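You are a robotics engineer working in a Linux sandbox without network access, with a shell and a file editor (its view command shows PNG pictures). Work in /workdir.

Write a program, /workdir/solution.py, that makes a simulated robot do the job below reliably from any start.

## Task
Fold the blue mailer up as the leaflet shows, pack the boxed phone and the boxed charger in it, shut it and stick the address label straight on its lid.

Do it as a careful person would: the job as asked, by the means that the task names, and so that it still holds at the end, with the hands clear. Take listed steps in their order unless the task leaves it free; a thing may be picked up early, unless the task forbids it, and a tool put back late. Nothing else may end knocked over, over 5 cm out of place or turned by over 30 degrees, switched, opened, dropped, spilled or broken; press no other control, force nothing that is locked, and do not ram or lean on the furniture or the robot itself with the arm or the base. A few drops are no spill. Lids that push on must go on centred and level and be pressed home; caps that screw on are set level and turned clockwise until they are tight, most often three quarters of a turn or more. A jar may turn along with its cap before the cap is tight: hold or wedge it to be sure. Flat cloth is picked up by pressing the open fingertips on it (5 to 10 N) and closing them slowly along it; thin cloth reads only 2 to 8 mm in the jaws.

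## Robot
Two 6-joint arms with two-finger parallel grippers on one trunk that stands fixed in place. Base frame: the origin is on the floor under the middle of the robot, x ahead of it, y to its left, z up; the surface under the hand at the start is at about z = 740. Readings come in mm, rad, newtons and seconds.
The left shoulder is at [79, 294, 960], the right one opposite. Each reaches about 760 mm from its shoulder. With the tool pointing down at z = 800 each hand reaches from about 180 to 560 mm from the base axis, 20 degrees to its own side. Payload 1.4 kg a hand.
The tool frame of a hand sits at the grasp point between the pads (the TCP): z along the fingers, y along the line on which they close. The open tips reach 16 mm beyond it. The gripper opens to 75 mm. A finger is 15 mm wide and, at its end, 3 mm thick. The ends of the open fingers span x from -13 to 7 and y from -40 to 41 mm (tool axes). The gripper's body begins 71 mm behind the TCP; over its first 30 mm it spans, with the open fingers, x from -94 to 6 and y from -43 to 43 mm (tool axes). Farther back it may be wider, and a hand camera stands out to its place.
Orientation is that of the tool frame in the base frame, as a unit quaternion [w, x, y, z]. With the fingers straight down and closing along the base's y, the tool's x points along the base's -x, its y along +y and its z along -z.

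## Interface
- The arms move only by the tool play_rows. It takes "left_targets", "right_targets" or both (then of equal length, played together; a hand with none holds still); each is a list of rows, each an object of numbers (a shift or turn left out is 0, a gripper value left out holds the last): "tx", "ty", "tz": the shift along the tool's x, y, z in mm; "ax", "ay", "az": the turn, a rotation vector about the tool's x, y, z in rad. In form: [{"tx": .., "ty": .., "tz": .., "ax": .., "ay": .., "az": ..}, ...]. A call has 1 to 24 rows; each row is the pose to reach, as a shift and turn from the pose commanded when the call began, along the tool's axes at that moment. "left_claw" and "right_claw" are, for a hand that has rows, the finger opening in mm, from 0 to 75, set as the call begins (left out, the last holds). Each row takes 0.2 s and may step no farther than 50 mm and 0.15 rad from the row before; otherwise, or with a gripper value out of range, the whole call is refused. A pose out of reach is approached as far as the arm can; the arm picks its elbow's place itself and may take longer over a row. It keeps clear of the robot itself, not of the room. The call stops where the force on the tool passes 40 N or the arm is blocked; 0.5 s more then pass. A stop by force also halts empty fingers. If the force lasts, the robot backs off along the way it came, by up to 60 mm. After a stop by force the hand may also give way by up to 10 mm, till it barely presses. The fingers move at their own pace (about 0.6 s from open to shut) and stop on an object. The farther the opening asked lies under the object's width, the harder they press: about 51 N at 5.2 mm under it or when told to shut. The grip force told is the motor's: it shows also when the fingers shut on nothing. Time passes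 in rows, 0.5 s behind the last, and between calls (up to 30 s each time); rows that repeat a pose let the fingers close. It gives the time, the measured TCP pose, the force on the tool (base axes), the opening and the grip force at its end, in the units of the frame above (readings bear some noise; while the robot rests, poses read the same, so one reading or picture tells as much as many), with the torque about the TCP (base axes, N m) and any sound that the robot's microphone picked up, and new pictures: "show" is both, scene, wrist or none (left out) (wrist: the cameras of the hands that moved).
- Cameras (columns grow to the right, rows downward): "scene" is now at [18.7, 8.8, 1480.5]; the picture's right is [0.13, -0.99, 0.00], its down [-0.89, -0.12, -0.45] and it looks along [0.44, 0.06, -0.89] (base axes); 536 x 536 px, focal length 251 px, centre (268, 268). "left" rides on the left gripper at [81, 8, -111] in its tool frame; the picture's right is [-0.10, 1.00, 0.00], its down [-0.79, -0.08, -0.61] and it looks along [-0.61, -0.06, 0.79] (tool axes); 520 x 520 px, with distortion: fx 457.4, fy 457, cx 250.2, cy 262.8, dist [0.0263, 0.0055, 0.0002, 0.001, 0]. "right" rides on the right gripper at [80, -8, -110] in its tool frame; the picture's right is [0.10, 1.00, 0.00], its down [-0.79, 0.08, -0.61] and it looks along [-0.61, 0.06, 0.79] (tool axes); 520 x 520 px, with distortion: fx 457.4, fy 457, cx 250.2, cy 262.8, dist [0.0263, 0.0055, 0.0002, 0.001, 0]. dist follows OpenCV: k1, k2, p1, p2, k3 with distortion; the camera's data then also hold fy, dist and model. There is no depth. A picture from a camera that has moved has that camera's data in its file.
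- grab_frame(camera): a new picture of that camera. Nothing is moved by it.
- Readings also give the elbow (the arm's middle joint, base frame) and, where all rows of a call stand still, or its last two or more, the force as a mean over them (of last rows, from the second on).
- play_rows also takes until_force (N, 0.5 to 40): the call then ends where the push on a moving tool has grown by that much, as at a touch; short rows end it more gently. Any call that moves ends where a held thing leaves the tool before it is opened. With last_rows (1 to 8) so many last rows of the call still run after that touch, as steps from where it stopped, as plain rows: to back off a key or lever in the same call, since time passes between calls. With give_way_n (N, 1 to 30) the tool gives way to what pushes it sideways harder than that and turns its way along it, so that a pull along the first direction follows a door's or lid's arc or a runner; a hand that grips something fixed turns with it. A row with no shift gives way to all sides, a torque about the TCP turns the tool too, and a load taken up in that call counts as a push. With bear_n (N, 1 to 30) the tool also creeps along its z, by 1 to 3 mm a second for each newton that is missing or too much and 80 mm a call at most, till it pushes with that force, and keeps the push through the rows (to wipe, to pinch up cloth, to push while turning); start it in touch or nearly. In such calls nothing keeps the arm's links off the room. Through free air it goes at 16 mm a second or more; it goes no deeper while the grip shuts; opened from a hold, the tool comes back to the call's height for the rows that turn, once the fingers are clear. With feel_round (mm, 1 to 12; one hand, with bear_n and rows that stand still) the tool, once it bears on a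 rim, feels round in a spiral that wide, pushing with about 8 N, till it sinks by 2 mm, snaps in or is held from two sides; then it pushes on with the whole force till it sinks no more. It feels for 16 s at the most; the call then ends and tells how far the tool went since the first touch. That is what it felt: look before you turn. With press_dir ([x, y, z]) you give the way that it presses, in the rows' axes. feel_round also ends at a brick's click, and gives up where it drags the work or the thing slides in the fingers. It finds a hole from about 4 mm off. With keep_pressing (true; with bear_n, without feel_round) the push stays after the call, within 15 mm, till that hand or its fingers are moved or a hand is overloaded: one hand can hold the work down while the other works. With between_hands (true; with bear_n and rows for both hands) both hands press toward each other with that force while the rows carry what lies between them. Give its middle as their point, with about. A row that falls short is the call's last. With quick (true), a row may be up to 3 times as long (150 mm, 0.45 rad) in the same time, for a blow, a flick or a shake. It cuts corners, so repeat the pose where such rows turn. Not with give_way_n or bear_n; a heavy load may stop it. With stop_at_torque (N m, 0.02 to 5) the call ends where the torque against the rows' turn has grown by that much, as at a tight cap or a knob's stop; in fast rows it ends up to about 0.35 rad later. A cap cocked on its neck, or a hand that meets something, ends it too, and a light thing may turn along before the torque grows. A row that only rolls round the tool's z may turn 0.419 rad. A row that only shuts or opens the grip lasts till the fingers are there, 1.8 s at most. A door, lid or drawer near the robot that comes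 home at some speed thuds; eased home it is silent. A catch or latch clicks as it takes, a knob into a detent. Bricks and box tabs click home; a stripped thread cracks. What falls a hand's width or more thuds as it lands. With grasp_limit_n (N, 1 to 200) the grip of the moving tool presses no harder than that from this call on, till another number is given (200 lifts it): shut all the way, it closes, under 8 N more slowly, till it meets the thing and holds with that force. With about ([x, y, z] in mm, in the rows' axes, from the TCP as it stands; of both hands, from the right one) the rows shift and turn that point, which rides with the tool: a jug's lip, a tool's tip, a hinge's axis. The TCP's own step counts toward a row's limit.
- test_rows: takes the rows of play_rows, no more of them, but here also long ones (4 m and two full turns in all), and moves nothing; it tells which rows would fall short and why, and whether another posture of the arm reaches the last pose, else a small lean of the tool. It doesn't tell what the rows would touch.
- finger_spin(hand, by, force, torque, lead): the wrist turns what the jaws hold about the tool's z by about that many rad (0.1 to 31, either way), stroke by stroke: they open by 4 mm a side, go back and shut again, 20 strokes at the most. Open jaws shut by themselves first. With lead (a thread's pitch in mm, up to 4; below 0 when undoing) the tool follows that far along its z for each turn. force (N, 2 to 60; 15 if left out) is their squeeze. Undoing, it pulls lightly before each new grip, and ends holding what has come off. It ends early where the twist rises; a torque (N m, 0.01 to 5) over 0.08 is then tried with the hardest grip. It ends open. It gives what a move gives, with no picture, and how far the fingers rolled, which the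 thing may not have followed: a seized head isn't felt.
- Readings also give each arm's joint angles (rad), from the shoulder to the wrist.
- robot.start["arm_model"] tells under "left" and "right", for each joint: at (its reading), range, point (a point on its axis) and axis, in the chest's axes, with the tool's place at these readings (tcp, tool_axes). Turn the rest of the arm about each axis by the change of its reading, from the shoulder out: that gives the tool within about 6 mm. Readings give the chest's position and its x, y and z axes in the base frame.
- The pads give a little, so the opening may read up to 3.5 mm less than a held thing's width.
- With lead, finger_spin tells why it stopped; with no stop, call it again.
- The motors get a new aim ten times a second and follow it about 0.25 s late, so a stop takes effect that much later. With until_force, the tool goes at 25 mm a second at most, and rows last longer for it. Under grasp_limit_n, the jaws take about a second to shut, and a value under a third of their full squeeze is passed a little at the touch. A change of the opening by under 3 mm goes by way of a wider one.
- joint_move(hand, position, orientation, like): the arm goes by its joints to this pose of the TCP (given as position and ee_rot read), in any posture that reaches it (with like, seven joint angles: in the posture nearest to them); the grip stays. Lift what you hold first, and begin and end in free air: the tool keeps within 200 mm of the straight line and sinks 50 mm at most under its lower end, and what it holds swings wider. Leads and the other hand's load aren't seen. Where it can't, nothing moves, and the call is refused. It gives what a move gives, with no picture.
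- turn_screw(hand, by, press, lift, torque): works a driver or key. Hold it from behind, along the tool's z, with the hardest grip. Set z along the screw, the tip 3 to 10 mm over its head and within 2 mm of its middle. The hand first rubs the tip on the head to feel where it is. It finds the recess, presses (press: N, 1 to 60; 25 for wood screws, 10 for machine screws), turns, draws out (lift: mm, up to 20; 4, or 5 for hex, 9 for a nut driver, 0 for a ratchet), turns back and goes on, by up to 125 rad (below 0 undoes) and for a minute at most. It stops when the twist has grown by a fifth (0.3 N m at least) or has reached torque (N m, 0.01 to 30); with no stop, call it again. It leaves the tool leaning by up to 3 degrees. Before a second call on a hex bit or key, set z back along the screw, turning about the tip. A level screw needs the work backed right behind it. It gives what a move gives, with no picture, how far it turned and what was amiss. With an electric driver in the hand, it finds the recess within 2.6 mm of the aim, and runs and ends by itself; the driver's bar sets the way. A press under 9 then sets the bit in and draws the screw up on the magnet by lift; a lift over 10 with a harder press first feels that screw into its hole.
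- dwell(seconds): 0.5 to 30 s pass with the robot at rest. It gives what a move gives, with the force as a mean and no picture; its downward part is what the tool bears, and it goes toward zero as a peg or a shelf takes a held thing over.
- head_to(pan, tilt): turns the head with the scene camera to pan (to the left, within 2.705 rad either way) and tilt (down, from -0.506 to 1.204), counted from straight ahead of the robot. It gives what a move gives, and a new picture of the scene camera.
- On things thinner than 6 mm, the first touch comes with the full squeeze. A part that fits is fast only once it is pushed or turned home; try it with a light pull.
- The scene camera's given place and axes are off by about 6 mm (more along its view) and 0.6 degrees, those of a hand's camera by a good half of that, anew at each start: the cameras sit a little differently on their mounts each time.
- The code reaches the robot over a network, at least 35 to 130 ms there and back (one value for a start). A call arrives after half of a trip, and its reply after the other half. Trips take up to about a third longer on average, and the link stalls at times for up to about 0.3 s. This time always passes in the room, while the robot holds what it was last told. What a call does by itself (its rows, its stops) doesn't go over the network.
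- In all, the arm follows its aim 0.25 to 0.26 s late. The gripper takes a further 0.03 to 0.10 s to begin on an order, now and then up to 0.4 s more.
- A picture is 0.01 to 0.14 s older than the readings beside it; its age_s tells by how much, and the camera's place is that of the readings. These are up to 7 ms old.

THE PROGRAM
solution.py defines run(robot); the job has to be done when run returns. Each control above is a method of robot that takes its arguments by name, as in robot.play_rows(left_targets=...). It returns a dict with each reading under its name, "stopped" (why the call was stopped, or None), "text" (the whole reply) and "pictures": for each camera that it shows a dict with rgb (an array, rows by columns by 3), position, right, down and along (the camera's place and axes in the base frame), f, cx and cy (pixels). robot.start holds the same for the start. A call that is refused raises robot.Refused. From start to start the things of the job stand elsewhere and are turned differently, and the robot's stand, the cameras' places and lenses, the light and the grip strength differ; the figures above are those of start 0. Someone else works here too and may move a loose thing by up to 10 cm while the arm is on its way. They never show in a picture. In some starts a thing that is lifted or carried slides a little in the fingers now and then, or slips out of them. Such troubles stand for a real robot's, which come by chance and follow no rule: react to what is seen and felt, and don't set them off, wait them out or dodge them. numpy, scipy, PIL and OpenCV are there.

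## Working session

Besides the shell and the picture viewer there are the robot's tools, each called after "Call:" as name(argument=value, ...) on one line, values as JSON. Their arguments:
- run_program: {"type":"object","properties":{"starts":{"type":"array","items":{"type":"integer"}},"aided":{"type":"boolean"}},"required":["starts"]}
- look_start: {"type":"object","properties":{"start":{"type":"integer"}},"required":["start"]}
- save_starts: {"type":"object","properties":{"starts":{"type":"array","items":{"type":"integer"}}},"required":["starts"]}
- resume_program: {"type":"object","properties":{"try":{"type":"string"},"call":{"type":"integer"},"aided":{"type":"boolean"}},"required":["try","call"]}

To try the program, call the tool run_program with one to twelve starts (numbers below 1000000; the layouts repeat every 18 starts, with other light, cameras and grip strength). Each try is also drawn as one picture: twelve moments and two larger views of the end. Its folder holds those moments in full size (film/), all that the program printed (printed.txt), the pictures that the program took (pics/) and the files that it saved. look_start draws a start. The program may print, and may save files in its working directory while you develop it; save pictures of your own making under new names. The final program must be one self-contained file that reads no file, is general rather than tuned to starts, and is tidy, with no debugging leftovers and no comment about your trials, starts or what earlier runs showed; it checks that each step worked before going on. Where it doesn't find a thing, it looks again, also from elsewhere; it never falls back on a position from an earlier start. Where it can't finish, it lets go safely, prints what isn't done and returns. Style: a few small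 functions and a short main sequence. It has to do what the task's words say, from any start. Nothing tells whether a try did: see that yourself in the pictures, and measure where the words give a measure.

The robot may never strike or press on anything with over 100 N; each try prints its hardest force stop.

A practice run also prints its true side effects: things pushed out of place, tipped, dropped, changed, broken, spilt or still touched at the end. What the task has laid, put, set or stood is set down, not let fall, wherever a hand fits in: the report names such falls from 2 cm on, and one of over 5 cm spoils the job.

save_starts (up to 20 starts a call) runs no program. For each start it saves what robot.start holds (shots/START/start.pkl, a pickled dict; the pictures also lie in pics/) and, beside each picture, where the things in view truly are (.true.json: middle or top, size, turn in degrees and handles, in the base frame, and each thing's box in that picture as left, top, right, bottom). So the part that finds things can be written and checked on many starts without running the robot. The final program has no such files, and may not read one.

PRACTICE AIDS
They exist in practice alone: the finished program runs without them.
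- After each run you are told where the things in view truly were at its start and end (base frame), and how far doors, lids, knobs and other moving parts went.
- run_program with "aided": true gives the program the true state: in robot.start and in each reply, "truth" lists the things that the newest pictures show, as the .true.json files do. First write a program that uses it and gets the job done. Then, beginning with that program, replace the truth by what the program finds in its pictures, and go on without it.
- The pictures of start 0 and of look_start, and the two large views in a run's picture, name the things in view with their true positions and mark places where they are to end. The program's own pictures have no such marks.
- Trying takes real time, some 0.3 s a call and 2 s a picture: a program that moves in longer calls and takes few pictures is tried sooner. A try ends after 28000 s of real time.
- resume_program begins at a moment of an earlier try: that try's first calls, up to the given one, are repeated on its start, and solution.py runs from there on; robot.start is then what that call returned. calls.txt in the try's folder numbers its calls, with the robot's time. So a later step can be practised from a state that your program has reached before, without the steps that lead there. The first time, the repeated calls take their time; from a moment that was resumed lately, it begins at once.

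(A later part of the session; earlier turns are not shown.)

```bash
cd /workdir; cat src/p4_fold.py
```

```text
# ---------------------------------------------------------------- holding and sliding

# Where one hand pins the mailer while the other works on its left: pose, jaws, wrench, and the height to come down from.
HOLDS = {'far wall': (at([2, -205, 3], tilt(90, 0, -30)), 66, [0, 0, -22, 0, 264, 0], 30),
         'base': (at([-10, -38, 4], tilt(90, -5, -30)), 0, [0, 3, -21], 85),
         'goods': (at([-8, -18, 42], tilt(90, -20, -30)), 0, [0, 0, -20], 50),
         'wall': (at([-10, -89.5, 66], tilt(0, 0, -35)), 0, [0, 0, -24], 30)}


def hold(cell, side, spot):
    """Pin the mailer with the hand of the other side, and return the hand of this side for the work."""
    if cell.held != (HAND[-side], spot):
        release(cell)
        T, jaws, push, height = HOLDS[spot]
        holder = Hand(cell, HAND[-side], side)
        approach(holder, shift(T, z=height), jaws)
        holder.press(T, push)
        cell.held = holder.name, spot
    return Hand(cell, HAND[side], side)


def release(cell):
    if cell.held:
        (hand, spot), cell.held = cell.held, None
        Hand(cell, hand).lift(HOLDS[spot][3])
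        stand_by(cell, hand)


def two_tips(R, gape, first, second):
    """The wrench when the fingertip on the tool's +y side and the other one exert these forces."""
    return np.r_[np.add(first, second), np.cross(R[:, 1] * gape / 2, np.subtract(first, second))]


def side_touch(cell, side, point, target):
    """How easily, and in what pose, a hand puts its shut fingertips to a point on its side of the mailer and goes along to target."""
    space, flip, best = Space(cell, HAND[side], 0), np.diag([1, side, 1, 1]), (-np.inf, None)
    space.other = space.other + 1000 * np.r_[Z, 0]
    options = [(abs(yaw) / 30 + abs(to_x) / 10 + abs(to_y - 10 - point[2] * .7) / 10, at(point, tilt(yaw, to_x, to_y)))
               for yaw, to_x, to_y in product((0, -45, 45, -90, 90), (0, -15, 15, 30), (0, 10, 25))]
    for cost, T in sorted(options, key=lambda option: option[0]):
        if 8 - cost > best[0]:
            near = flip @ shift(T, 0, 14, 14) @ flip
            ease = min(8, space.ease([cell.mailer.pose @ near]), space.ease([target @ near], fixed=True))
            best = max(best, (ease - cost, T), key=lambda option: option[0])
    return best


def clamp(cell, target):
    """The best pair of hand poses for taking the mailer by its side edges, by its flat ears, or by its finished sides."""
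    shifts, options = (0, 15, -15) if cell.seated else (0, 30, -30), []
    for x, y in [(x, 226) for x in shifts] + [(x, 140) for x in (-80, 80) if max(cell.angles['front'], cell.angles['back']) < 5]:
        eases, poses = zip(*(side_touch(cell, side, [x, 98, 22] if side in cell.seated else [x, y, 0], target) for side in (1, -1)))
        options.append((min(eases) - abs(x) / 25, poses))
    return zip((Hand(cell, HAND[side], side) for side in (1, -1)), max(options, key=lambda option: option[0])[1])


def slide_mailer(cell, target):
    """Take the mailer between the fingertips of both hands and slide it over the table to the pose target."""
    def together(path, **options):
        cell.move({hand.name: hand.path(*path(T, -1.5 * Z * (T[2, 3] < 25), hand.flip @ way @ hand.flip)) for hand, T in touches}, **options)

    def carried_by(T, down, D):
        along = apply(D, T[:3, 3]) - T[:3, 3]
        rub = down + .6 * down[2] * -along / (np.linalg.norm(along) + 3)
        return [(blend(np.eye(4), D, t) @ T, rub - 3 * blend(np.eye(4), D, t)[:3, 1]) for t in (.05, .25, .5, .75, 1)]

    touches, way = list(clamp(cell, target)), inv(cell.mailer.pose) @ target
    for hand, T in touches:
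        approach(hand, shift(T, 0, 14, 20), 0)
    together(lambda T, down, D: [shift(T, 0, 14, 6)], settle=1)
    together(lambda T, down, D: [(shift(T, 0, 13, -1), down), (shift(T, z=-1), down - Y), (T, down - 3 * Y)], step=4)
    together(carried_by, step=12, hold=1)
    for _ in range(2):
        cell.move({name: [(arm.goal, arm.wrench + np.r_[(arm.goal - arm.pose)[:2, 3] / 5, 0, NIL])] for name, arm in cell.arms.items()}, hold=1)
    cell.mailer.pose = target
    together(lambda T, down, D: [(T, down), shift(T, 0, 14, 2), shift(T, 0, 18, 25)], step=8)


# ---------------------------------------------------------------- front and back wall

def round_crease(crease, way, angle, along, off=0.):
    """The point so far along a panel that stands at this angle, and so far off its outer face."""
    c, s = np.cos(np.radians(angle)), np.sin(np.radians(angle))
    return crease + along * (c * way + s * Z) + off * (s * way - c * Z)


def bear_down(hand, way):
    """Press an overfolded wall on, so that it springs back no farther than upright."""
    for ahead, down, rows in ((3.5, 8, 0), (6, 14, 0), (7.5, 19, 0), (8, 23, 3)):
        hand.go((at(hand.tip(), hand.goal[:3, :3]), [way * ahead, 0, -down]), step=7, hold=rows)


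def pry_front(cell):
    """One fingertip pins the base behind the crease while the other levers the front wall up by its edge."""
    def lever(point, lean, gape, pin=0, lift=0):
        R = tilt(-90, lean)
        return at(point, R, gape / 2), two_tips(R, 63, -(pin + lift) * Z, lift * turn(Y, lean) @ Z)

    def pivot():
        return np.r_[hand.tip(hand.arm.width / 2)[:2], 3]

    hand, start = Hand(cell, 'left'), np.radians(cell.angles['front'])
    edge = np.array([-51.6 - 63 * np.cos(start), -35 if heading(cell.mailer.pose) > 9 else 45, 3])
    T, push = lever(edge + 70.5 * X, -3.5, 75, 21, -4)
    approach(hand, shift(T, z=25), 75)
    hand.press(T, push)
    for jaws in (58, 56.7, 55.4):
        if jaws == 58 or hand.arm.grip < 8:
            hand.go(lever(edge + 64 * X, -3.5, 64, 21, -4), jaws=jaws * np.cos(.8 * start), grip=25, hold=9)
    hand.go(lever(pivot(), 1, hand.arm.width, 18, 1), lever(pivot(), 14, hand.arm.width, 14, 8), step=4)
    point, gape = pivot(), hand.arm.width
    lean = 36 if gape > 49 else 14
    hand.go(lever(point, lean, gape, 11, 6.4), jaws=43, grip=24, step=6)
    hand.go(lever(point + Z, lean, hand.arm.width + 6), jaws=hand.arm.width + 6)
    hand.go(lever(point + 8 * Z, lean, 70), lever(point + 70 * Z, 20, 70), jaws=70, step=12)


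# By the back wall's angle: the fingertip along it, to the left and off it; the hand's tilt; the push across, along and to the right.
BACK_SWEEP = ((12, 178, 54, 20, 0, -20, 45, .1, 0, .2), (28, 178, 46, 20, 0, -18, 58, .8, 0, .7),
              (45, 178, 44, 15, 0, -8, 58, 1, 0, .5), (65, 178, 46, 10, 0, 0, 52, 1, 0, .2),
              (88, 170, 45, 7, 10, 5, 42, 1, .5, 0), (105, 145, 30, 6, 55, 14, 28, 1, 1, 0),
              (120, 90, 20, 5, 70, 18, 20, 1, 1.5, 0), (135, 58, 20, 5, 70, 12, 15, 1, 1.5, 0))


def behind_lid(angle, effort=1.):
    along, y, off, yaw, to_x, to_y, across, inward, right = lookup(angle, BACK_SWEEP)
    return (at(round_crease([51.6, y, 1.5], X, angle, along, off), tilt(yaw, to_x, to_y)),
            effort * (round_crease(NIL, X, angle, -inward, -400 / along * across) - right * Y))


def raise_back(cell):
    """Press on the started front wall, which rocks the lid off the table; reach under it and swing it up."""
    def rocker(x, lean, jaw, front, rear):
        R = turn(Y, lean) @ tilt(90, 0, -15)
        return at([x, 0, 3], R, jaw), two_tips(R, 74, -front * Z, -rear * Z)

    release(cell)
    holder, hand = Hand(cell, 'right'), Hand(cell, 'left')
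    T, push = rocker(-99, -14, 37.5, 7, 0)
    approach(holder, shift(T, z=25), 75)
    holder.go(shift(T, z=25), settle=1)
    holder.go(T, (T, push), step=5)
    hand.travel(at(round_crease([51.6, 105, 1.5], X, 12, 180, 28), tilt(0, -25, 30)), 0)
    hand.go(hand.goal, settle=1)
    hand.go(behind_lid(12, 0), step=12)
    holder.go(rocker(-99, -4, 37.5, 7, 2), rocker(-25, 6, -37.5, 0, 22), step=3)
    hand.go(*map(behind_lid, (28, 45, 65, 88)), step=12, hold=1)
    hand.go(behind_lid(65, .4), behind_lid(45, 0), behind_lid(35, 0), step=15)
    cell.angles['back'] = 39
    holder.lift()
    T, jaws, push, height = HOLDS['far wall']
    holder.travel(shift(T, z=height), jaws)
    holder.press(T, push)
    cell.held = 'right', 'far wall'


def at_front(point, lean, jaw=0):
    """The tool frame that puts the lower corner of a fingertip on a point, with the jaws across the front wall."""
    R = turn(Y, lean) @ tilt(-90, 0, 30)
    return at(point - 6 * R[:, 0], R, jaw)


def on_front(angle, along, off=0., y=10):
    return round_crease([-51.6, y, 1.5], -X, angle, along, off)


def fork_front(hand, start):
    """Take the started front wall between the closing fingers, turn it in over the base and let it back."""
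    def fork(angle):
        lean = -3 * (90 - angle) / (90 - start)
        slant = np.radians(angle - lean)
        point = on_front(angle, 63, 1.5) - depth * turn(Y, lean) @ Z
        return at_front(point, lean, -min(gape - 8, (depth * np.cos(slant) + 3) / np.sin(slant)) / 2), [0, 0, -5, 0, 200, 0]

    edge, inner = on_front(start, 63, 1.5), on_front(start, max(10, 63 - 22 / np.sin(np.radians(start))), -1.5)
    gape = inner[0] - edge[0] + 8
    depth = edge[2] - inner[2] - 2 + .05 * gape
    hand.travel(shift(at_front(inner, -3, gape / 2), z=30), gape)
    hand.press(at_front(inner, -3, gape / 2), -5 * Z)
    hand.go((fork(start)[0], -6 * Z), jaws=0, grip=25, hold=5)
    for angles in ((35, 45), (60, 75, 90)):
        hand.go(*[fork(max(angle, start)) for angle in angles], step=5.5)
    hand.go(*[(at_front(on_front(90 + lean, 63 - depth), lean), [0, 0, -6, 0, 200, 0]) for lean in (10, 20, 36)], jaws=0, grip=50, step=8)
    hand.go((at_front(on_front(115, 38, 2), 22, -12.5), [1, 0, -1]), jaws=25, step=6, hold=1)
    hand.go(*[at_front(on_front(*spot), lean, -12.5) for *spot, lean in ((100, 38, 2, 10, 10), (75, 42, 3, 14, 0), (52, 52, 4, 22, 0))], step=10)


def fold_front(cell):
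    """Bring the front wall up, sweep it in over the base and press it down."""
    hand, start = hold(cell, 1, 'far wall'), max(cell.angles['front'], 15)
    if start < 45:
        fork_front(hand, start)
    else:
        T = at_front(on_front(start - 12, 52, 4, 22), 0, -12.5)
        hand.travel(shift(T, z=40), 25)
        hand.go(T, step=12)
    hand.go(hand.goal, settle=1)
    hand.go(*[(at_front(on_front(angle, 54, 2, 22), lean, -12.5), [ahead, 0, -down])
              for angle, lean, ahead, down in ((72, 0, .5, 0), (92, 3, 1, .5), (110, 5, 1.3, 1.3), (128, 5, 1.5, 3))], step=8)
    bear_down(hand, 1)
    hand.go(*[shift(hand.pose, x, 0, z) for x, z in ((0, 0), (-14, 14), (-38, 24), (-62, 28), (-58, 70))], step=12)


def fold_back(cell):
    """Swing the lid over the base and press the back wall down."""
    hand, start = hold(cell, 1, 'far wall'), min(cell.angles['back'], 85)
    hand.travel(shift(behind_lid(start - 6)[0], y=62), 0)
    hand.go(behind_lid(start - 6, 0), step=15)
    hand.go(*[behind_lid(angle) for angle in (45, 65, 88, 105, 115) if angle > start], step=12)
    hand.go(behind_lid(120, .7), (behind_lid(135)[0], [-1.5, 0, -2.5]), step=7)
    bear_down(hand, -1)
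    hand.go(hand.pose)
    hand.go(*[behind_lid(angle, 0) for angle in (135, 120, 105, 88)], shift(behind_lid(88)[0], 25), step=20)


# ---------------------------------------------------------------- ears and side walls

# By an ear's angle: that of its wall, which gives way, and the hand's tilt at the back and at the front.
EAR_SWEEP = ((-34, 78, 20, 15, 42, 60, -22, 37), (-12, 78, 20, 15, 44, 60, -22, 38), (15, 80, 20, 10, 45, 60, -24, 40),
             (45, 80, 20, 0, 47, 60, -25, 40), (70, 78, 20, -10, 48, 60, -25, 40), (95, 74, 20, -15, 50, 60, -24, 40),
             (120, 68, 20, -20, 50, 60, -20, 40), (140, 63, 20, -25, 50, 60, -15, 40), (155, 60, 20, -25, 50, 60, -13, 40))


def fold_ear(cell, wall, side):
    """Sweep an ear round with the shut fingertips, nearly onto its wall."""
    right_wall(cell, wall, side)
    hand, end, ear, path = hold(cell, side, 'base'), ENDS[wall], (wall + ' ear', 1), []
    for angle, leaning, *tilts in EAR_SWEEP:
        panel = folded({wall: leaning, ear: angle})[ear]
        T = at(apply(panel, [end * 69, 125 if angle < 80 else 123, -6]), tilt(*tilts[:3] if end > 0 else tilts[3:]))
        path.append((shift(T, z=max(0, 20 - apply(T, 16 * Z)[2])), 1.4 * (angle > 0) * panel[:3, 2]))
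    hand.travel(shift(path[0][0], 0, 35, 15), 0)
    hand.go(path[0], step=12, settle=1)
    hand.go(path[1], step=8)
    for T, push in path[2:6]:
        hand.follow(T, push, within=6)
    hand.go(*path[6:], step=6)
    hand.go(*[shift(hand.goal, -end * x, y, z) for x, y, z in (NIL, (25, -3, 8), (40, 20, 45))], step=20)
    cell.angles.update({wall: 60, (wall + ' ear', side): 85})
    right_wall(cell, wall, side)


def right_wall(cell, wall, side, least=73):
    """Bring a wall that was pushed out upright again, the back one by the lid's wing."""
    if cell.angles[wall] < least:
        hand, end = hold(cell, side, 'base'), ENDS[wall]
        T = at([54, 122, 122], tilt(0, -14, 20)) if end > 0 else at([-64, 60, 48], tilt(30, -10, 25))
        hand.travel(shift(T, end * (20 + T[2, 3] / 45 * (90 - cell.angles[wall])), 2), 0)
        hand.go((T, -1.5 * end * X), step=12)
        hand.go(shift(T, 18 * end, 2), shift(T, 18 * end, 40, 15), step=20)
        cell.angles[wall] = 83


def squeeze(hand, T, back, grip):
    """Shut the jaws on a flap and its wall, and let the flap spring back toward x by back."""
    hand.go(T, jaws=0, grip=grip, step=4, hold=9)
    hand.go(shift(T, back), jaws=44, hold=2)


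def start_side(hand):
    """Push along the inner wall and lift its far edge by the friction of one pad, until its crease has given."""
    def edge(angle, inward, up):
        return at(round_crease([-27, 160, 0], Y, angle, 63.3), tilt(0, 0, 9), 15), round_crease(NIL, Y, angle, -inward, -up)

    T = edge(0, 0, 0)[0]
    for push in (9.5, 11, 8.5, 12):
        hand.travel(shift(T, 0, 12, 25), 30)
        hand.go(shift(T, 0, 12, 6), step=12, settle=1)
        hand.go((shift(T, 0, 12, -1), -4 * Z), (T, [0, -3, -4]), (T, [0, -push, -4]), (T, [0, -push, -1]), step=4)
        hand.go(edge(6, push, 1), edge(16, push, 1.8), edge(28, push, 2.3), edge(40, push - 1, 2), edge(52, push - 2, 1.7), step=5)
        lifted = np.linalg.norm(hand.tip(15)[1:] - [160, 0]) > 54
        hand.go(hand.pose, shift(hand.pose, 0, 12, 16), step=12)
        if lifted:
            return
    raise Trouble('the side does not come off the table')


# Paths of the pushing fingertip at a side: its place (y, z), the hand's lean, and the push (y, z).
BY_EDGE = ((225, 4, -8, 10, -4, .3), (221, 25, -12, 10, -3.6, .3), (208, 45, -16, 11, -2.8, .3), (191, 62, -21, 13, -2.2, .3),
           (176, 75, -25, 16, -2, .3), (156, 90, -25, 20, -1.8, .3), (135, 102, -25, 22, -1.7, 0), (112, 109, -25, 24, -1.6, -.3),
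           (95, 111, -25, 24, -1.5, -.5), (122, 102, -25, 27, -.5, 0), (140, 82, -25, 30, 0, 0))
BY_CREASE = ((178, 4, -20, 36, 0, 0), (163, 6, -20, 36, -3, .5), (160, 22, -22, 35, -3, 1.5), (152, 40, -25, 33, -2.5, 1.5))
UPRIGHT = ((141, 64, -25, 30, 0, 0), (124, 75, -25, 27, -1, .3), (108, 81, -25, 22, -1.5, .3), (93, 82.5, -25, 18, -2, 0))
TAKE_AGAIN = ((102, 110, -25, 30, 0, 0), (102, 78, -25, 30, 0, 0), (45, 77, -25, 30, -2, 0))
ROLL_DOWN = ((70, 52, -25, 12, 0, -4), (68, 42, -25, 8, 0, -3), (68, 32, -25, 5, .5, -2))


def side_path(rows, gape):
    return [(at([-16, y, z], tilt(0, to_x, to_y), -gape / 2), [0, *push]) for y, z, to_x, to_y, *push in rows]


def raise_side(hand, rows):
    """Reach under a started side and swing it up; then set the inner finger just above its top and push it upright."""
    path = side_path(rows, 0)
    hand.travel(shift(path[0][0], 0, 14, 20), 0)
    hand.go(shift(path[0][0], y=10), step=12, settle=1)
    hand.go(path[0], step=3)
    hand.go(*path[1:], step=10)
    path = side_path(UPRIGHT, 40)
    hand.go(path[0], jaws=40, step=12, settle=1)
    hand.go(*path[1:], step=8, hold=1)


def bend_top(hand):
    """Roll the inner wall over with the inner finger, which bears so close to the top crease that this one gives."""
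    def finger(angle, force):
        return at(round_crease(crease, Y, angle, 18), tilt(0, -25, 18), -20), round_crease(NIL, Y, angle, -force / 8, -force)

    crease, force, last = np.array([-16, 95.5, 64.6]), 3, 180
    for _ in range(16):
        _, y, z = hand.tip(-20) - crease
        angle = max(105, np.degrees(np.arctan2(z, y)) % 360)
        if angle > 200:
            break
        force, last = min(force + 2 * (angle < last + 6), 12), angle
        if angle < 135 and force > 5 and not 14.5 < np.hypot(y, z) < 23:
            hand.go(shift(finger(90, 0)[0], 0, 12, -1), step=8, settle=1)
            force = 5
        hand.go(finger(angle + 7, force), step=4)


def fold_side(cell, side):
    """Raise the outer wall and fold the inner wall over the ears; a side that has sprung back is taken between both fingers."""
    for wall in ENDS:
        right_wall(cell, wall, side, 73 if cell.seated else 90)
    hand, (outer, top, inner) = hold(cell, side, 'base'), (cell.angles[name, side] for name in SIDE_PARTS)
    if outer > 30 and top + inner > 60:
        path = side_path(TAKE_AGAIN, 60)
        hand.travel(path[0][0], 60)
        hand.go(*path[1:], step=8)
        hand.go(*side_path([(61, 67, -25, 30, -1.5, 0)], 40), jaws=40, step=8, hold=1)
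    else:
        if outer + (top + inner) / 2 < 6:
            start_side(hand)
        raise_side(hand, BY_CREASE if top + inner > 35 else BY_EDGE)
        bend_top(hand)
    hand.go(*side_path(ROLL_DOWN, 40), step=6)
    hand.go(at([-20, 84, 26], tilt(0, -20)), jaws=24, step=4, hold=1)
    seat_wall(hand, side)


def seat_wall(hand, side):
    """Pinch the doubled wall and drag its inner half down until the tab clicks into the base."""
    cell, T, drag = hand.cell, at([-29, 90, 30], tilt(0, -11)), [4, 0, -26]
    cell.heard = ''
    for _ in range(3):
        hand.go(shift(T, z=-9), jaws=22, step=4)
        hand.go((T, 3 * Z), jaws=7.5, step=4, hold=3)
        if not 10.8 < hand.arm.width < 20:
            break
    for grip in (17, 15, 19, 16, 21, 14, 18, 20, 16, 18) * (8.7 < hand.arm.width < 20 or hand.arm.grip > 8):
        if 'click' in cell.heard:
            break
        hand.go(T, jaws=14, hold=2)
        hand.go(T, jaws=0, grip=grip, hold=6)
        if hand.arm.grip < 27:
            hand.go((T, drag), (shift(T, z=-6), drag), step=3, hold=2)
            hand.go(hand.pose)
    hand.go(hand.pose, jaws=max(22, min(hand.arm.width + 10, 75)), hold=1)
    hand.go(shift(T, -8, 0, 48), step=25)
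    if 'click' in cell.heard:
        cell.seated.add(side)
        cell.angles.update({(name, side): angle for name, angle in SEATED.items()})
        hand.go(at([-14, 90, 80], tilt(0, -20)), jaws=0, step=15)
        hand.press(at([-14, 90, 68], tilt(0, -20)), -22 * Z)
        hand.lift()


# ---------------------------------------------------------------- the lid

def fold_wing(cell, side):
    """Sweep the wing round with the rear finger, then squeeze it flat against the lid."""
    def sweep(angle):
        x, along, push = lookup(angle, ((-30, 62, 38, 0), (0, 54, 38, 1.2), (20, 45, 38, 2.2), (60, 45, 37, 2.2),
                                        (100, 49, 36, 2.2), (140, 50, 34, 1.8)))
        swung = turn(Z, angle)
        return at([x, 82.5, 108] + swung @ [5, along, 0], R, -31), -push * swung[:, 0]

    hand, R = hold(cell, side, 'goods'), tilt(-90, 0, 50)
    hand.travel(shift(sweep(-28)[0], 0, 60, 25), 62)
    hand.go(sweep(-28)[0], step=15, settle=1)
    for angles in ((0, 15, 30), (45, 60), (80, 100), (120, 140)):
        hand.go(*map(sweep, angles), step=7)
    squeeze(hand, at([51, 58, 108], R), -14, 30)
    hand.go(hand.goal @ frame(p=-75 * Z), step=15)


def fold_tuck(cell):
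    """Pinch the flap at the top of the upright lid and roll it forward."""
    def pinch(tuck, back, lid, push):
        T = folded({'back': back, 'lid': lid, 'tuck': tuck})['tuck'] @ at([249, -35, 1.5], R)
        return T, [push, 0, 0, 0, -150 * (push > 0), 0]

    hold(cell, -1, 'wall')
    hand, fingers = Hand(cell, 'right'), np.array([-1, 1, 0]) / np.sqrt(2)
    R, start = np.c_[np.cross(Z, fingers), Z, fingers], np.clip(cell.angles['tuck'], 0, 45)
    T = pinch(start, 87, 0, 0)[0]
    hand.travel(shift(T, 0, -60, 35), 50)
    hand.go(T, step=15, settle=1)
    hand.go(T, jaws=0, grip=45, hold=4)
    hand.go(pinch(max(start, 20), 85, -2, .7), pinch(50, 83, -6, 1.5), step=8)
    hand.go(pinch(75, 83, -9, 2), pinch(98, 83, -12, 2), step=8)
    hand.go(pinch(75, 86, -3, 0), pinch(55, 90, 0, 0), step=10)
    hand.go(hand.goal, jaws=40, hold=2)
    hand.go(hand.goal @ frame(p=-50 * Z), step=15)


def shut_lid(cell):
    """Swing the lid down from behind, curl its flap in with the front finger, and steer the flap into the box."""
    def panels(lid, tuck=0):
        return folded({'back': 91, 'lid': lid - 1, 'tuck': tuck})

    def on_lid(lid, lean, gape, to_y=-27):
        return at(apply(panels(lid)['lid'], [198, 38, -1.5]), tilt(90, -lean, to_y), -gape / 2)

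    def on_both(lid, tuck, along):
        span = apply(panels(lid)['lid'], [198, 38, -1.5]) - apply(panels(lid, tuck)['tuck'], [215 + along, 38, -.5])
        return on_lid(lid, np.degrees(np.arctan2(span[2], span[0])), np.linalg.norm(span)), np.linalg.norm(span)

    def shove(lid, force):
        return force * panels(lid)['lid'][:3, 2]

    hold(cell, -1, 'wall')
    hand, start = Hand(cell, 'right'), np.clip(cell.angles['lid'] + cell.angles['back'] - 90, 0, 50)
    hand.travel(on_lid(start - 24, 10, 0, -30), 0)
    hand.go(hand.goal, settle=1)
    hand.go(*[(on_lid(lid, lean, 0), shove(lid, force)) for lid, lean, force in ((0, 8, 1), (15, 5, 2.5), (30, 0, 2.8), (40, -8, 2.5))
              if lid >= min(start, 40)], step=10)
    push = hand.follow(on_lid(40, -10, 28), shove(40, 1.5), tries=1, jaws=28)
    push = hand.follow(on_lid(40, -10, 54), push, jaws=54)
    for tuck, along in ((58, 42), (70, 41), (82, 40), (94, 39), (106, 38), (116, 36)):
        T, gape = on_both(42, tuck, along)
        push = hand.follow(T, push + .8 * panels(42, tuck)['tuck'][:3, 2], jaws=gape)
    for lid in (50, 58, 66):
        push = hand.follow(on_both(lid, 116, 36)[0], push)
    hand.go((on_lid(68, 30, 48), shove(68, 2.5) + 2 * X), jaws=48, step=8)
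    hand.go((on_lid(70, 5, 60), shove(70, 3)), jaws=60, step=8)
    hand.go((on_lid(80, 0, 60), shove(80, 4)), (on_lid(90, -3, 60, -35), shove(90, 6)), step=6)
    hand.go((hand.goal, shove(90, 12)), step=4, hold=2)
    hand.lift(40)
```

```bash
cd /workdir; cat src/p1_arm.py src/p2_world.py
```

```text
"""Fold a mailer, pack two boxed goods in it, shut it and label it, with two soft-jointed arms.

Lengths are in mm, forces in N, joint angles in rad and all other angles in degrees.
"""
import re
from contextlib import suppress
from functools import partial
from itertools import product

import cv2
import numpy as np
from scipy.sparse.csgraph import shortest_path
from scipy.spatial.distance import cdist
from scipy.spatial.transform import Rotation

TABLE = 740.
SIDE = {'left': 1, 'right': -1}
HAND = {1: 'left', -1: 'right'}
OTHER = {'left': 'right', 'right': 'left'}
X, Y, Z = np.eye(3)
NIL = np.zeros(3)


class Trouble(Exception):
    """A step did not go as it should."""


# ---------------------------------------------------------------- frames

def spin(vector):
    return cv2.Rodrigues(np.array(vector, float))[0]


def turn(axis, degrees):
    return spin(axis * np.radians(degrees))


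def frame(R=np.eye(3), p=NIL):
    T = np.eye(4)
    T[:3, :3], T[:3, 3] = R, p
    return T


def inv(T):
    return frame(T[:3, :3].T, -T[:3, :3].T @ T[:3, 3])


def apply(T, points):
    return np.asarray(points, float) @ T[:3, :3].T + T[:3, 3]


def shift(T, x=0, y=0, z=0):
    return frame(p=[x, y, z]) @ T


def twist(v):
    return frame(spin(v[3:]), v[:3])


def untwist(T):
    return np.r_[T[:3, 3], Rotation.from_matrix(T[:3, :3]).as_rotvec()]


def blend(A, B, t):
    return frame(A[:3, :3] @ spin(untwist(inv(A) @ B)[3:] * t), A[:3, 3] + t * (B[:3, 3] - A[:3, 3]))


def gap(A, B):
    """The distance and the angle (rad) between two frames."""
    return np.linalg.norm(untwist(inv(A) @ B).reshape(2, 3), axis=1)


def on_table(x, y, yaw=0):
    return frame(turn(Z, yaw), [x, y, TABLE])


def heading(T):
    return np.degrees(np.arctan2(T[1, 0], T[0, 0]))


def tilt(yaw, to_x=0, to_y=0):
    """Fingers down with the camera looking toward yaw, then the wrist leant toward +x and toward +y."""
    return turn(X, -to_y) @ turn(Y, to_x) @ turn(Z, yaw) @ np.diag([-1., 1, -1])


def at(point, R, jaw=0):
    """The tool frame that puts the fingertips on a point, or the one tip that stands at jaw along the tool's y."""
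    return frame(R, point - R @ [0, jaw, 16])


def fractions(count):
    count = int(np.ceil(count - 1e-6))
    return np.arange(1, count + 1) / count


def lookup(key, rows):
    """The other columns of a table, where its first column reads key."""
    columns = np.array(rows, float).T
    return [np.interp(key, columns[0], column) for column in columns[1:]]


def block(T, low, high, room):
    """A box, from corner low to corner high of frame T, that the arms should pass at a distance of room."""
    return inv(T @ frame(p=np.add(low, high) / 2)), np.subtract(high, low) / 2, room


def stack(blocks):
    return [np.array(column) for column in zip(*blocks)]


def clearance(blocks, balls):
    """For each of the stacked blocks, how much more room the balls leave it than is wanted."""
    frames, halves, wanted = blocks
    beyond = np.abs(frames[:, :3, :3] @ balls[:, :3].T + frames[:, :3, 3:]) - halves[:, :, None]
    return (np.linalg.norm(np.maximum(beyond, 0), axis=1) + np.minimum(beyond.max(1), 0) - balls[:, 3]).min(1) - wanted


# ---------------------------------------------------------------- the arms

PLATE = block(np.eye(4), [-77, -420, 815], [162, 420, 858], 14)     # the robot's own, which it lets no aim come near
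Q_MIN = np.array([-2.583, -1.535, .4, -1.535, .035, -2.059])
Q_MAX = np.array([3.019, 2.059, 3.054, 1.535, 3.106, 2.059])
Q_MID = np.array([.4, .6, 1.5, 1., 1.57, 0])
FLANGE = np.array([[0., 0, 1], [0, 1, 0], [-1, 0, 0]])
STIFF = np.array([80, 80, 80, 10, 10, 10]) * 1e3        # N mm / rad
DRAG = np.array([6, 16, 11, 7, 3, 8]) * 1e-3            # how far friction makes each joint lag
# The error model: joint zeros, flex under weight, gains, backlash, the arm's mount and the camera's mount.
ERROR_SPREAD = np.r_[.01, .013, .013, .055, .03, .05, 0, .001, .002, .005, .007, .004, np.full(6, .004), np.full(6, .001),
                     2.5, 1.5, 2, .003, .003, .002, 4, 4, 4, .004, .004, .003]
ERROR_MEAN = np.r_[np.zeros(6), 0, .0012, .0007, .01, .009, .0035, 0, 0, 0, 0, -.005, 0, -.0027, np.full(5, -.0007), 0, 0, -1, 0, -.016, np.zeros(7)]
# The readings are made to hold at a home pose, so wrong joint zeros show as this shift of the left arm's mount.
HOME_SHIFT = np.array([[0, 0, 0, 235, 0, 0], [284, 0, 0, 0, -162, 41], [0, 0, 0, -42, 0, 0]])
# Balls (x, y, z, radius) that fill one finger and the rest of the hand, in the tool frame.
FINGER = np.array([[0, 1, 12, 5], [-2, 2, 2, 7], [-1, 4, -12, 8], [-18, 4, -12, 9], [-3, 6, -30, 10], [-20, 6, -30, 10],
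                   [-36, 6, -31, 10], [-8, 11, -53, 15], [-32, 11, -53, 15], [-56, 11, -55, 15]], float)
PALM = np.array([[x, y, -83, 22] for x in (-12, -44, -76) for y in (-28, 0, 28)]
                + [[-45, -47, -80, 16], [-45, 47, -80, 16], [-44, 0, -125, 33], [-44, 0, -168, 36], [88, 8, -121, 24],
                   [0, 0, -124, 9], [18, 2, -124, 9], [36, 4, -124, 9], [54, 6, -124, 9]], float)


def chain(hand, q):
    """Joint points, joint axes and the tool frame at joint angles q."""
    s = SIDE[hand]
    R0 = spin(-s * q[0] * Z)
    R3 = R0 @ spin((q[1] + q[2] + q[3] - np.pi / 2) * Y)
    R4 = R3 @ spin(s * (q[4] - np.pi / 2) * Z)
    R5 = R4 @ spin(-s * q[5] * X)
    points = np.cumsum([[60, 300 * s, 960], R0 @ [20, 0, 0], R0 @ spin(q[1] * Y) @ [0, 0, 264],
                        R0 @ spin((q[1] + q[2] - np.pi / 2) * Y) @ [245, 0, 60], R3 @ [74, 0, 0], NIL], axis=0)
    axes = np.array([-s * Z, R0[:, 1], R0[:, 1], R0[:, 1], s * R3[:, 2], -s * R4[:, 0]])
    return points, axes, frame(R5 @ FLANGE, points[5] + R5 @ [166.3, 0, -44])


def fk(hand, q):
    return chain(hand, q)[2]


def ik(hand, T):
    """Joint angles for a tool frame; where the arm is too short, its elbow is overstretched."""
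    s = SIDE[hand]
    wrist = apply(T, [-44, 0, -166.3]) - [60, 300 * s, 960]
    bearing = np.arctan2(wrist[1], wrist[0])
    M = spin(-bearing * Z) @ T[:3, :3] @ FLANGE.T
    yaw, pitch = np.arcsin(np.clip(M[1, 0], -1, 1)), np.arctan2(-M[0, 0], -M[2, 0]) + np.pi / 2
    N = spin(-yaw * Z) @ spin(-pitch * Y) @ M
    out, up = np.hypot(*wrist[:2]) - 20 - 74 * np.cos(pitch), wrist[2] + 74 * np.sin(pitch)
    fore = np.hypot(245, 60)
    cosine = (out ** 2 + up ** 2 - 264 ** 2 - fore ** 2) / (2 * 264 * fore)
    bend = np.arccos(max(cosine, -1)) if cosine < 1 else 1 - cosine
    shoulder = np.arctan2(out, up) - np.arctan2(fore * np.sin(bend), 264 + fore * np.cos(bend))
    elbow = bend + np.arctan2(60, 245)
    return np.array([-s * bearing, shoulder, elbow, pitch + np.pi / 2 - shoulder - elbow, np.pi / 2 + s * yaw,
                     -s * np.arctan2(N[2, 1], N[1, 1])])


def margin(hand, T, zeros=0):
    """How far the nearest joint is from its limit at this tool frame; below 0 when out of reach."""
    q = ik(hand, T) - zeros
    return min((q - Q_MIN).min(), (Q_MAX - q).min())


def true_tool(hand, q, way, error):
    """Where the tool truly is at motor angles q, which last ran in the directions way."""
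    points, axes, T = chain(hand, q)
    weight = np.zeros(6)
    spots = [*(points[1:4] + points[2:5]) / 2, apply(T, [-35, 0, -115])]
    for spot, mass, n in zip(spots, (1.4, 1., .5, .9), (2, 3, 4, 6)):
        lever = spot - points[:n]
        weight[:n] += mass * 9.81e-3 * (axes[:n, 1] * lever[:, 0] - axes[:n, 0] * lever[:, 1])
    bent = q + error[:6] + error[6:12] * weight + error[12:18] * (q - Q_MID) + error[18:24] * way
    return frame(p=points[0] + HOME_SHIFT @ error[:6] * [1, SIDE[hand], 1]) @ twist(error[24:30]) @ frame(p=-points[0]) @ fk(hand, bent)


def read_tool(reply, hand):
    return frame(Rotation.from_quat(np.roll(reply[hand + '_ee_rot'], -1)).as_matrix(), reply[hand + '_position'])


class Arm:
    """One arm: where it truly is (pose), where it shall be (goal), and the pose commanded for that (aim)."""

    def __init__(self, hand, reply):
        self.hand, self.error, self.way, self.load = hand, ERROR_MEAN, np.zeros(6), np.zeros((0, 4))
        self.read(reply)
        self.rest(read_tool(reply, hand))

    def read(self, reply):
        self.q = ik(self.hand, read_tool(reply, self.hand))
        self.width, self.grip = reply[self.hand + '_width'], reply[self.hand + '_finger_force']

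    def rest(self, aim, sure=True):
        self.aim, self.goal_q, self.wrench, self.sure = aim, ik(self.hand, aim), np.zeros(6), sure
        self.goal = true_tool(self.hand, self.goal_q, self.way, self.error)

    @property
    def pose(self):
        return true_tool(self.hand, self.q, self.way, self.error)

    def motors(self, T):
        q = wanted = ik(self.hand, T)
        for _ in range(3):
            q = q + wanted - ik(self.hand, true_tool(self.hand, q, self.way, self.error))
        return q

    def slack(self, T):
        """How far the nearest motor is from its limit when the tool truly stands at T."""
        q = self.motors(T)
        return min((q - Q_MIN).min(), (Q_MAX - q).min())

    def command(self, T, wrench):
        """The aim under which the soft joints hold the tool at T while its fingertips exert the wrench."""
        q = self.motors(T)
        self.way = np.clip(self.way + (q - self.goal_q) / 1.5e-3, -1, 1)
        self.goal, self.goal_q, self.wrench = T, q, wrench
        points, axes, tool = chain(self.hand, q)
        give = (np.cross(axes, apply(tool, 16 * Z) - points) @ wrench[:3] + axes @ wrench[3:]) / STIFF
        give /= max(1, *gap(tool, fk(self.hand, q + give)) / [92, .3])
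        q = np.clip(q + DRAG * self.way + give, Q_MIN + .02, Q_MAX - .02)
        return shift(fk(self.hand, q), np.clip(-clearance(stack([PLATE]), self.balls(q, self.width))[0], 0, 20))

    def mend(self):
        """The aim that takes out what the joints still miss of their goal."""
        miss = self.goal_q - self.q
        back = (miss * self.way < 0) & (np.abs(miss) > 2e-3)
        step = miss * ((miss * self.way > 0) | back) - 1.6 * DRAG * self.way * back
        self.way = np.where(back, -self.way, self.way)
        return fk(self.hand, np.clip(ik(self.hand, self.aim) + np.clip(step, -.04, .04), Q_MIN + .02, Q_MAX - .02))

    def balls(self, q, width):
        """Balls that fill the arm when its joints truly stand at q: fingers first, the upper arm last."""
        points, axes, T = chain(self.hand, q)
        jaw = FINGER + [0, width / 2, 0, 0]
        tool = np.vstack([jaw, jaw * [1, -1, 1, 1], self.load, PALM * [1, SIDE[self.hand], 1, 1]])
        links = np.vstack([points[4] + SIDE[self.hand] * 45 * axes[4], np.linspace(points[3], points[2], 7),
                           np.linspace(points[2], points[1], 6)[1:-1]])
        return np.vstack([np.c_[apply(T, tool[:, :3]), tool[:, 3]], np.c_[links, np.full(len(links), 40)]])

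    @property
    def shape(self):
        return self.balls(ik(self.hand, self.pose), self.width)


class Rig:
    """Both arms on the robot."""

    def __init__(self, robot):
        self.robot, self.heard = robot, ''
        self.arms = {hand: Arm(hand, robot.start) for hand in SIDE}

    def play(self, rows, patient=True, **options):
        """Command rows of poses, for one hand or both, in as many steps and calls as the robot needs.

        The rows go on after one jolt, and after card has slipped from the fingers; any other stop is trouble.
        """
        steps = [{hand: arm.aim for hand, arm in self.arms.items()}]
        for row in rows:
            last = steps[-1]
            parts = fractions(max(max(1, *gap(last[hand], T) / [49, .148]) for hand, T in row.items()))
            steps += [{**last, **{hand: blend(last[hand], T, part) for hand, T in row.items()}} for part in parts]
        for k in range(1, len(steps), 24):
            now = steps[k:k + 24]
            targets = {hand + '_targets': [dict(zip(('tx', 'ty', 'tz', 'ax', 'ay', 'az'), untwist(inv(steps[k - 1][hand]) @ step[hand]).tolist()))
                                           for step in now] for hand in rows[0]}
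            reply = self.robot.play_rows(**targets, **options)
            self.heard += reply['text']
            stop = reply['stopped'] or ''
            reset, short = 'now the measured' in reply['text'], 'out of reach' in reply['text'] and not stop
            for hand, arm in self.arms.items():
                arm.read(reply)
                arm.aim = read_tool(reply, hand) if reset or short and hand in rows[0] else now[-1][hand]
            jolt, slip = 'force' in stop and patient, 'left the tool' in stop and not any(len(arm.load) for arm in self.arms.values())
            if reset and (jolt or slip):
                row = min(len(now), int(re.findall(r'row (\d+)|$', stop)[0] or 1))
                return self.play(steps[k - 1 + row:], patient and not jolt, **options)
            if short or stop:
                for hand in SIDE if reset else rows[0]:
                    self.arms[hand].rest(self.arms[hand].aim, sure=reset)
                raise Trouble(stop or 'an arm could not reach')

    def move(self, paths, step=10, jaws=None, hold=0, settle=0, grip=200):
        """Take one hand, or both in step, through lists of (true tool frame, wrench), by at most step mm a row."""
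        arms, rows = [self.arms[hand] for hand in paths], []
        if min(margin(hand, T) for hand, path in paths.items() for T, _ in path) < -.15:
            raise Trouble('a pose lies beyond the arm')
        for ends in zip(*paths.values()):
            legs = [(arm, arm.goal, arm.wrench, *end) for arm, end in zip(arms, ends)]
            count = max(max(1, *gap(A, B) / [step, min(.13, step / 100)], np.linalg.norm((g - f)[:3]) / 7) for _, A, f, B, g in legs)
            rows += [{arm.hand: arm.command(blend(A, B, t), f + (g - f) * t) for arm, A, f, B, g in legs} for t in fractions(count)]
        options = {} if jaws is None else {'grasp_limit_n': float(grip), **{hand + '_claw': float(jaws) for hand in paths}}
        self.play(rows + rows[-1:] * hold, **options)
        for _ in range(settle):
            self.play([{arm.hand: arm.mend() for arm in arms}])

    def swing(self, hand, T):
        """Go to T by the robot's own joint move, after which the commanded pose is known exactly."""
        arm = self.arms[hand]
        quaternion = np.roll(Rotation.from_matrix(T[:3, :3]).as_quat(), 1)
        before = arm.q
        try:
            arm.read(self.robot.joint_move(hand=hand, position=T[:3, 3].tolist(), orientation=quaternion.tolist()))
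        except self.robot.Refused as refusal:
            raise Trouble(refusal)
        arm.way = np.clip(arm.way + (arm.q - before) / 1.5e-3, -1, 1)
        arm.rest(T)


# ---------------------------------------------------------------- the things

def blank():
    """Each panel's parent, a point of its crease, the way it runs from there, and its outline on the flat blank.

    The mailer's frame lies under the middle of its base, with x toward the lid; the card is 3 mm thick.
    """
    whole = {'base': (None, 0, 1, [(-51.6, 93.2), (51.6, 93.2)]),
             'front': ('base', -51.6, -1, [(-104.2, 3.5), (-107, 8.3), (-114.6, 10.7), (-114.6, 90), (-51.6, 90)]),
             'back': ('base', 51.6, 1, [(51.6, 90), (114.2, 90)]),
             'lid': ('back', 114.2, 1, [(114.2, 82.5), (215, 82.5)]),
             'tuck': ('lid', 215, 1, [(215, 77.3), (251, 77.3), (261, 74.3), (268, 67.3), (271, 57)])}
    panels = {name: (parent, x * X, way * X, np.array(half + [(a, -b) for a, b in half[::-1]]))
              for name, (parent, x, way, half) in whole.items()}
    for s in (1, -1):
        for name, parent, outline in (
                ('front ear', 'front', [(-112.8, 90), (-111.5, 112), (-98, 137), (-58, 137), (-54.5, 132), (-55, 90)]),
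                ('back ear', 'back', [(55, 90), (54.5, 132), (58, 137), (98, 137), (111.5, 112), (112.8, 90)]),
                ('wing', 'lid', [(116, 82.5), (120.3, 97), (127.3, 110.5), (139.5, 124), (158, 136), (188.3, 136), (207.2, 82.5)]),
                ('outer', 'base', [(-53, 93.2), (-53, 156.3), (53, 156.3), (53, 93.2)]),
                ('top', ('outer', s), [(-48.4, 156.3), (-48.2, 163), (48.2, 163), (48.4, 156.3)]),
                ('inner', ('top', s), [(-48.2, 163), (-46, 223.3), (46, 223.3), (48.2, 163)])):
            panels[name, s] = (parent, outline[0][1] * s * Y, s * Y, (np.array(outline) * [1, s])[::s])
    return panels


PANELS = blank()
BOUNDS = np.array([[[*outline.min(0), 0], [*outline.max(0), 3]] for *_, outline in PANELS.values()])
ENDS = {'back': 1, 'front': -1}
SIDE_PARTS = 'outer', 'top', 'inner'
SEATED = {'outer': 89.6, 'top': 88, 'inner': 91, 'front ear': 89.4, 'back ear': 89.4}     # the angles of a finished side
GOODS = {'phone': (128, 56, 19), 'charger': (78, 46, 20)}
LABEL, FEEDER_TOP, LID_TOP = (80, 60, 0), 75, 63.5
LABEL_SPOT = -21        # how far left of the lid's middle the leaflet shows the label


def folded(angles):
    """The frame that takes each panel from the flat blank to where it is at these angles."""
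    frames = {}
    for name, (parent, point, way, _) in PANELS.items():
        R, pivot = turn(way[1] * X - way[0] * Y, angles.get(name, 0)), point + 1.5 * Z
        frames[name] = frames.get(parent, np.eye(4)) @ frame(R, pivot - R @ pivot)
    return frames


class Thing:
    """Something on the table; its pose, once it is found, lies under its middle, with x along its length."""

    def __init__(self, name, size=None, pose=None):
        self.name, self.size, self.pose = name, size, pose
        self.sure = self.placed = False     # whether it has been seen since it was last handled, and seen in its final place


class Cell(Rig):
    """The arms, and what is known of everything around them."""

    def __init__(self, robot):
        super().__init__(robot)
        self.mailer, self.label = Thing('mailer'), Thing('label', LABEL)
        self.goods = [Thing(name, size) for name, size in GOODS.items()]
        self.angles = dict.fromkeys(list(PANELS)[1:], 0.)
        self.scene_error, self.held, self.seated = np.zeros(6), None, set()
        self.corner = self.leaflet = self.front = self.feeder = self.place = None

    def surroundings(self):
        """The robot's own plate and pole, the walls of the room, and the leaflet."""
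        return [PLATE, block(np.eye(4), [-50, -50, 873], [50, 50, 1500], 50),
                *(block(on_table(*self.corner, yaw), [0, -2000, 0], [500, 2000, 2000], 38) for yaw in (45, -45)),
                block(on_table(self.leaflet, self.corner[1]) @ frame(turn(Y, 22)), [0, -250, 0], [200, 250, 260], 15)]

    def eased(self, hand, T):
        """The tool frame T, leant a little about the fingertips if that keeps the arm off its limits and its surroundings."""
        def strain(T):
            room = clearance(blocks, arm.balls(ik(hand, T), 40))
            return max(10 - 100 * arm.slack(T), 0) + np.maximum(-9 - room, 0).sum() / 4

        arm, blocks = self.arms[hand], stack(self.surroundings())
        for _ in range(12):
            if strain(T) > 0:
                T = min((at(apply(T, 16 * Z), turn(axis, way) @ T[:3, :3]) for axis in (X, Y, Z) for way in (-2, 2)), key=strain)
        return T

    def blocks(self, without=None):
        blocks = [block(np.eye(4), [-2000, -2000, 0], [2000, 2000, TABLE], 12), *self.surroundings()]
        blocks += [block(self.feeder, [-21, -62, -FEEDER_TOP], [105, 62, 0], 15)] * (without is not self.label)
        blocks += [block(good.pose, np.multiply(good.size, [-.5, -.5, 0]), np.multiply(good.size, [.5, .5, 1]), 12)
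                   for good in self.goods if good is not without and not good.placed]
        return blocks + [block(self.mailer.pose @ T, *bounds, 12) for T, bounds in zip(folded(self.angles).values(), BOUNDS)]


# ---------------------------------------------------------------- getting about

FOLDED = -.35, 1.85, 1.4, 1.57, 0       # the joints of an arm that is out of the way, but for the first
# Places to try on a way: so far back along the fingers, then so far ahead, to the hand's own side, and up.
DETOURS = ((0, 0, 0, 40), (0, 0, 0, 90), (0, 0, 0, 160), (45, 0, 0, 0), (110, 0, 0, 0), (0, 0, 90, 0), (0, -40, 0, 70),
           (30, 0, 130, 60), (30, -80, 40, 110), (30, -60, 200, 40), (60, -40, 120, 170))


class Space:
    """What one arm has to keep clear of."""

    def __init__(self, cell, hand, width, without=None):
        self.hand, self.arm, self.width = hand, cell.arms[hand], width
        self.blocks, self.other = stack(cell.blocks(without)), cell.arms[OTHER[hand]].shape

    def room(self, q):
        """The room that is left to each obstacle, beyond what is wanted, at joint angles q."""
        balls = self.arm.balls(q, self.width)
        apart = cdist(balls[:, :3], self.other[:, :3]) - balls[:, 3:] - self.other[:, 3]
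        return np.r_[clearance(self.blocks, balls), apart.min() - 25, apart[2 * len(FINGER):, 2 * len(FINGER):].min() - 50]

    def ease(self, poses, fixed=False):
        """How well the arm reaches all these poses, among all things or the fixed ones: above 0 if it does, 20 at best."""
        reach = 100 * min(margin(self.hand, T, self.arm.error[:6]) for T in poses) - 4
        return reach - 100 if reach < 0 else min(20, reach, *(self.room(ik(self.hand, T))[:7 if fixed else None].min() + 8 for T in poses))

    def route(self, start, goal):
        """Joint angles to pass from one tool frame to another: the shortest way that leaves the most room."""
        spots = [shift(T @ frame(p=-back * Z), x, y * SIDE[self.hand], z) for T in (start, goal) for back, x, y, z in DETOURS]
        nodes = np.array([ik(self.hand, T) for T in [start, goal] + [T for T in spots if margin(self.hand, T) > .03]])
        cost, tried = 350 * cdist(nodes, nodes) + 30, set()
        while True:
            came, way = shortest_path(cost, indices=0, return_predecessors=True)[1], [1]
            while way[0]:
                way.insert(0, came[way[0]])
            new = set(zip(way, way[1:])) - tried
            if not new:
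                return nodes[way]
            for a, b in new:
                cost[a, b] += 6 * sum((np.minimum(self.room(q), 0) ** 2).sum() for q in between(nodes[a], nodes[b], .055))
            tried |= new


def between(a, b, step):
    return np.linspace(a, b, int(np.linalg.norm(b - a) / step) + 2)[1:]


def travel(cell, hand, T, jaws=None, force=NIL, without=None):
    """Take a hand to T through free air, slowly where it is tight; the jaws change where there is the most room."""
    arm = cell.arms[hand]
    if margin(hand, T) < -.05:
        raise Trouble(f'a pose lies beyond the {hand} arm')
    if not arm.sure:
        cell.swing(hand, shift(arm.aim, z=15))
    space = Space(cell, hand, max(arm.width, jaws or 0), without)
    nodes = space.route(arm.goal, T)
    joints = [nodes[0]]
    for a, b in zip(nodes, nodes[1:]):
        tight = min(space.room(q).min() for q in between(a, b, .1)) < 10
        joints += [*between(a, b, .06 if tight else .11), b]
    path = [(fk(hand, q), np.r_[force, NIL]) for q in joints[:-1]]
    change = 0 if jaws is None or abs(jaws - arm.width) < 3 else int(np.argmax([min(space.room(q).min(), 15) for q in joints[:-1]]))
    if change:
        cell.move({hand: path[:change]}, step=48)
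    cell.move({hand: path[change:]}, step=48, jaws=jaws, hold=max(0, 3 + change - len(path)))


def park(cell, hand):
    travel(cell, hand, fk(hand, [0, *FOLDED]))


def fold_away(cell, bearing):
    """Turn both arms, folded up, to a bearing: at -1.2 they are out of the head camera's sight."""
    for hand, arm in cell.arms.items():
        for first in [arm.q[0] / 2] * bool(arm.q[1] > -.2) + [bearing]:
            cell.swing(hand, fk(hand, [first, *FOLDED]))


def aim_camera(hand, target, R, distance):
    """The tool frame, turned by R, whose camera has the target in plain view at this distance."""
    return frame(R, target - R @ ([81, 8 * SIDE[hand], -111] + distance * np.array([-.45, 0, .89])))


class Hand:
    """A hand that is moved in the frame of a thing; with side -1 that frame is mirrored, left for right."""

    def __init__(self, cell, name, side=1, thing=None):
        self.cell, self.name, self.arm, self.thing = cell, name, cell.arms[name], thing or cell.mailer
        self.flip = np.diag([1., side, 1, 1])

    def world(self, T):
        return self.cell.eased(self.name, self.thing.pose @ self.flip @ T @ self.flip)

    def local(self, T):
        return self.flip @ inv(self.thing.pose) @ T @ self.flip

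    @property
    def pose(self):
        return self.local(self.arm.pose)

    @property
    def goal(self):
        return self.local(self.arm.goal)

    def tip(self, jaw=0):
        return apply(self.pose, [0, jaw, 16])

    def path(self, *items):
        """Poses, each alone or paired with the force (and torque) that the fingertips are to exert, in the base frame."""
        R = (self.thing.pose @ self.flip)[:3, :3]
        pairs = [item if isinstance(item, tuple) else (item, NIL) for item in items]
        return [(self.world(T), np.r_[R @ push[:3], self.flip[1, 1] * R @ np.r_[push, NIL][3:6]]) for T, push in pairs]

    def go(self, *items, **options):
        self.cell.move({self.name: self.path(*items)}, **options)

    def travel(self, T, jaws=None, **options):
        travel(self.cell, self.name, self.world(T), jaws, **options)

    def press(self, T, push, within=6):
        """Lower the fingertips to T and bear on them; if they land too far off, do it again with that allowed for."""
        push, spot = np.array(push, float), apply(T, 16 * Z)
        for last in (False, False, True):
            self.go(shift(T, z=6), step=10, settle=1)
            self.go(shift(T, z=-1), (shift(T, z=-1), .15 * push), (T, .4 * push), (T, push), step=3.5)
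            miss = (self.tip() - spot)[:2]
            if last or np.linalg.norm(miss) < within:
                break
            self.go(T, shift(T, z=12), step=6)
            T = shift(T, *np.clip(-.7 * miss, -7, 7))

    def lift(self, height=25):
        self.go(self.pose, shift(self.pose, z=8), shift(self.pose, z=height), step=15)

    def follow(self, T, push, tries=3, within=2.2, **options):
        """Move to T against springy card, pushing harder for what the tips still miss; returns the push."""
        for _ in range(tries):
            self.go((T, push), step=8, **options)
            miss, options = apply(T, 16 * Z) - self.tip(), {}
            if np.linalg.norm(miss) < within:
                break
            push = push + miss * [.22, .22, .4]
            push /= max(1, np.linalg.norm(push) / 12)
        return push
```

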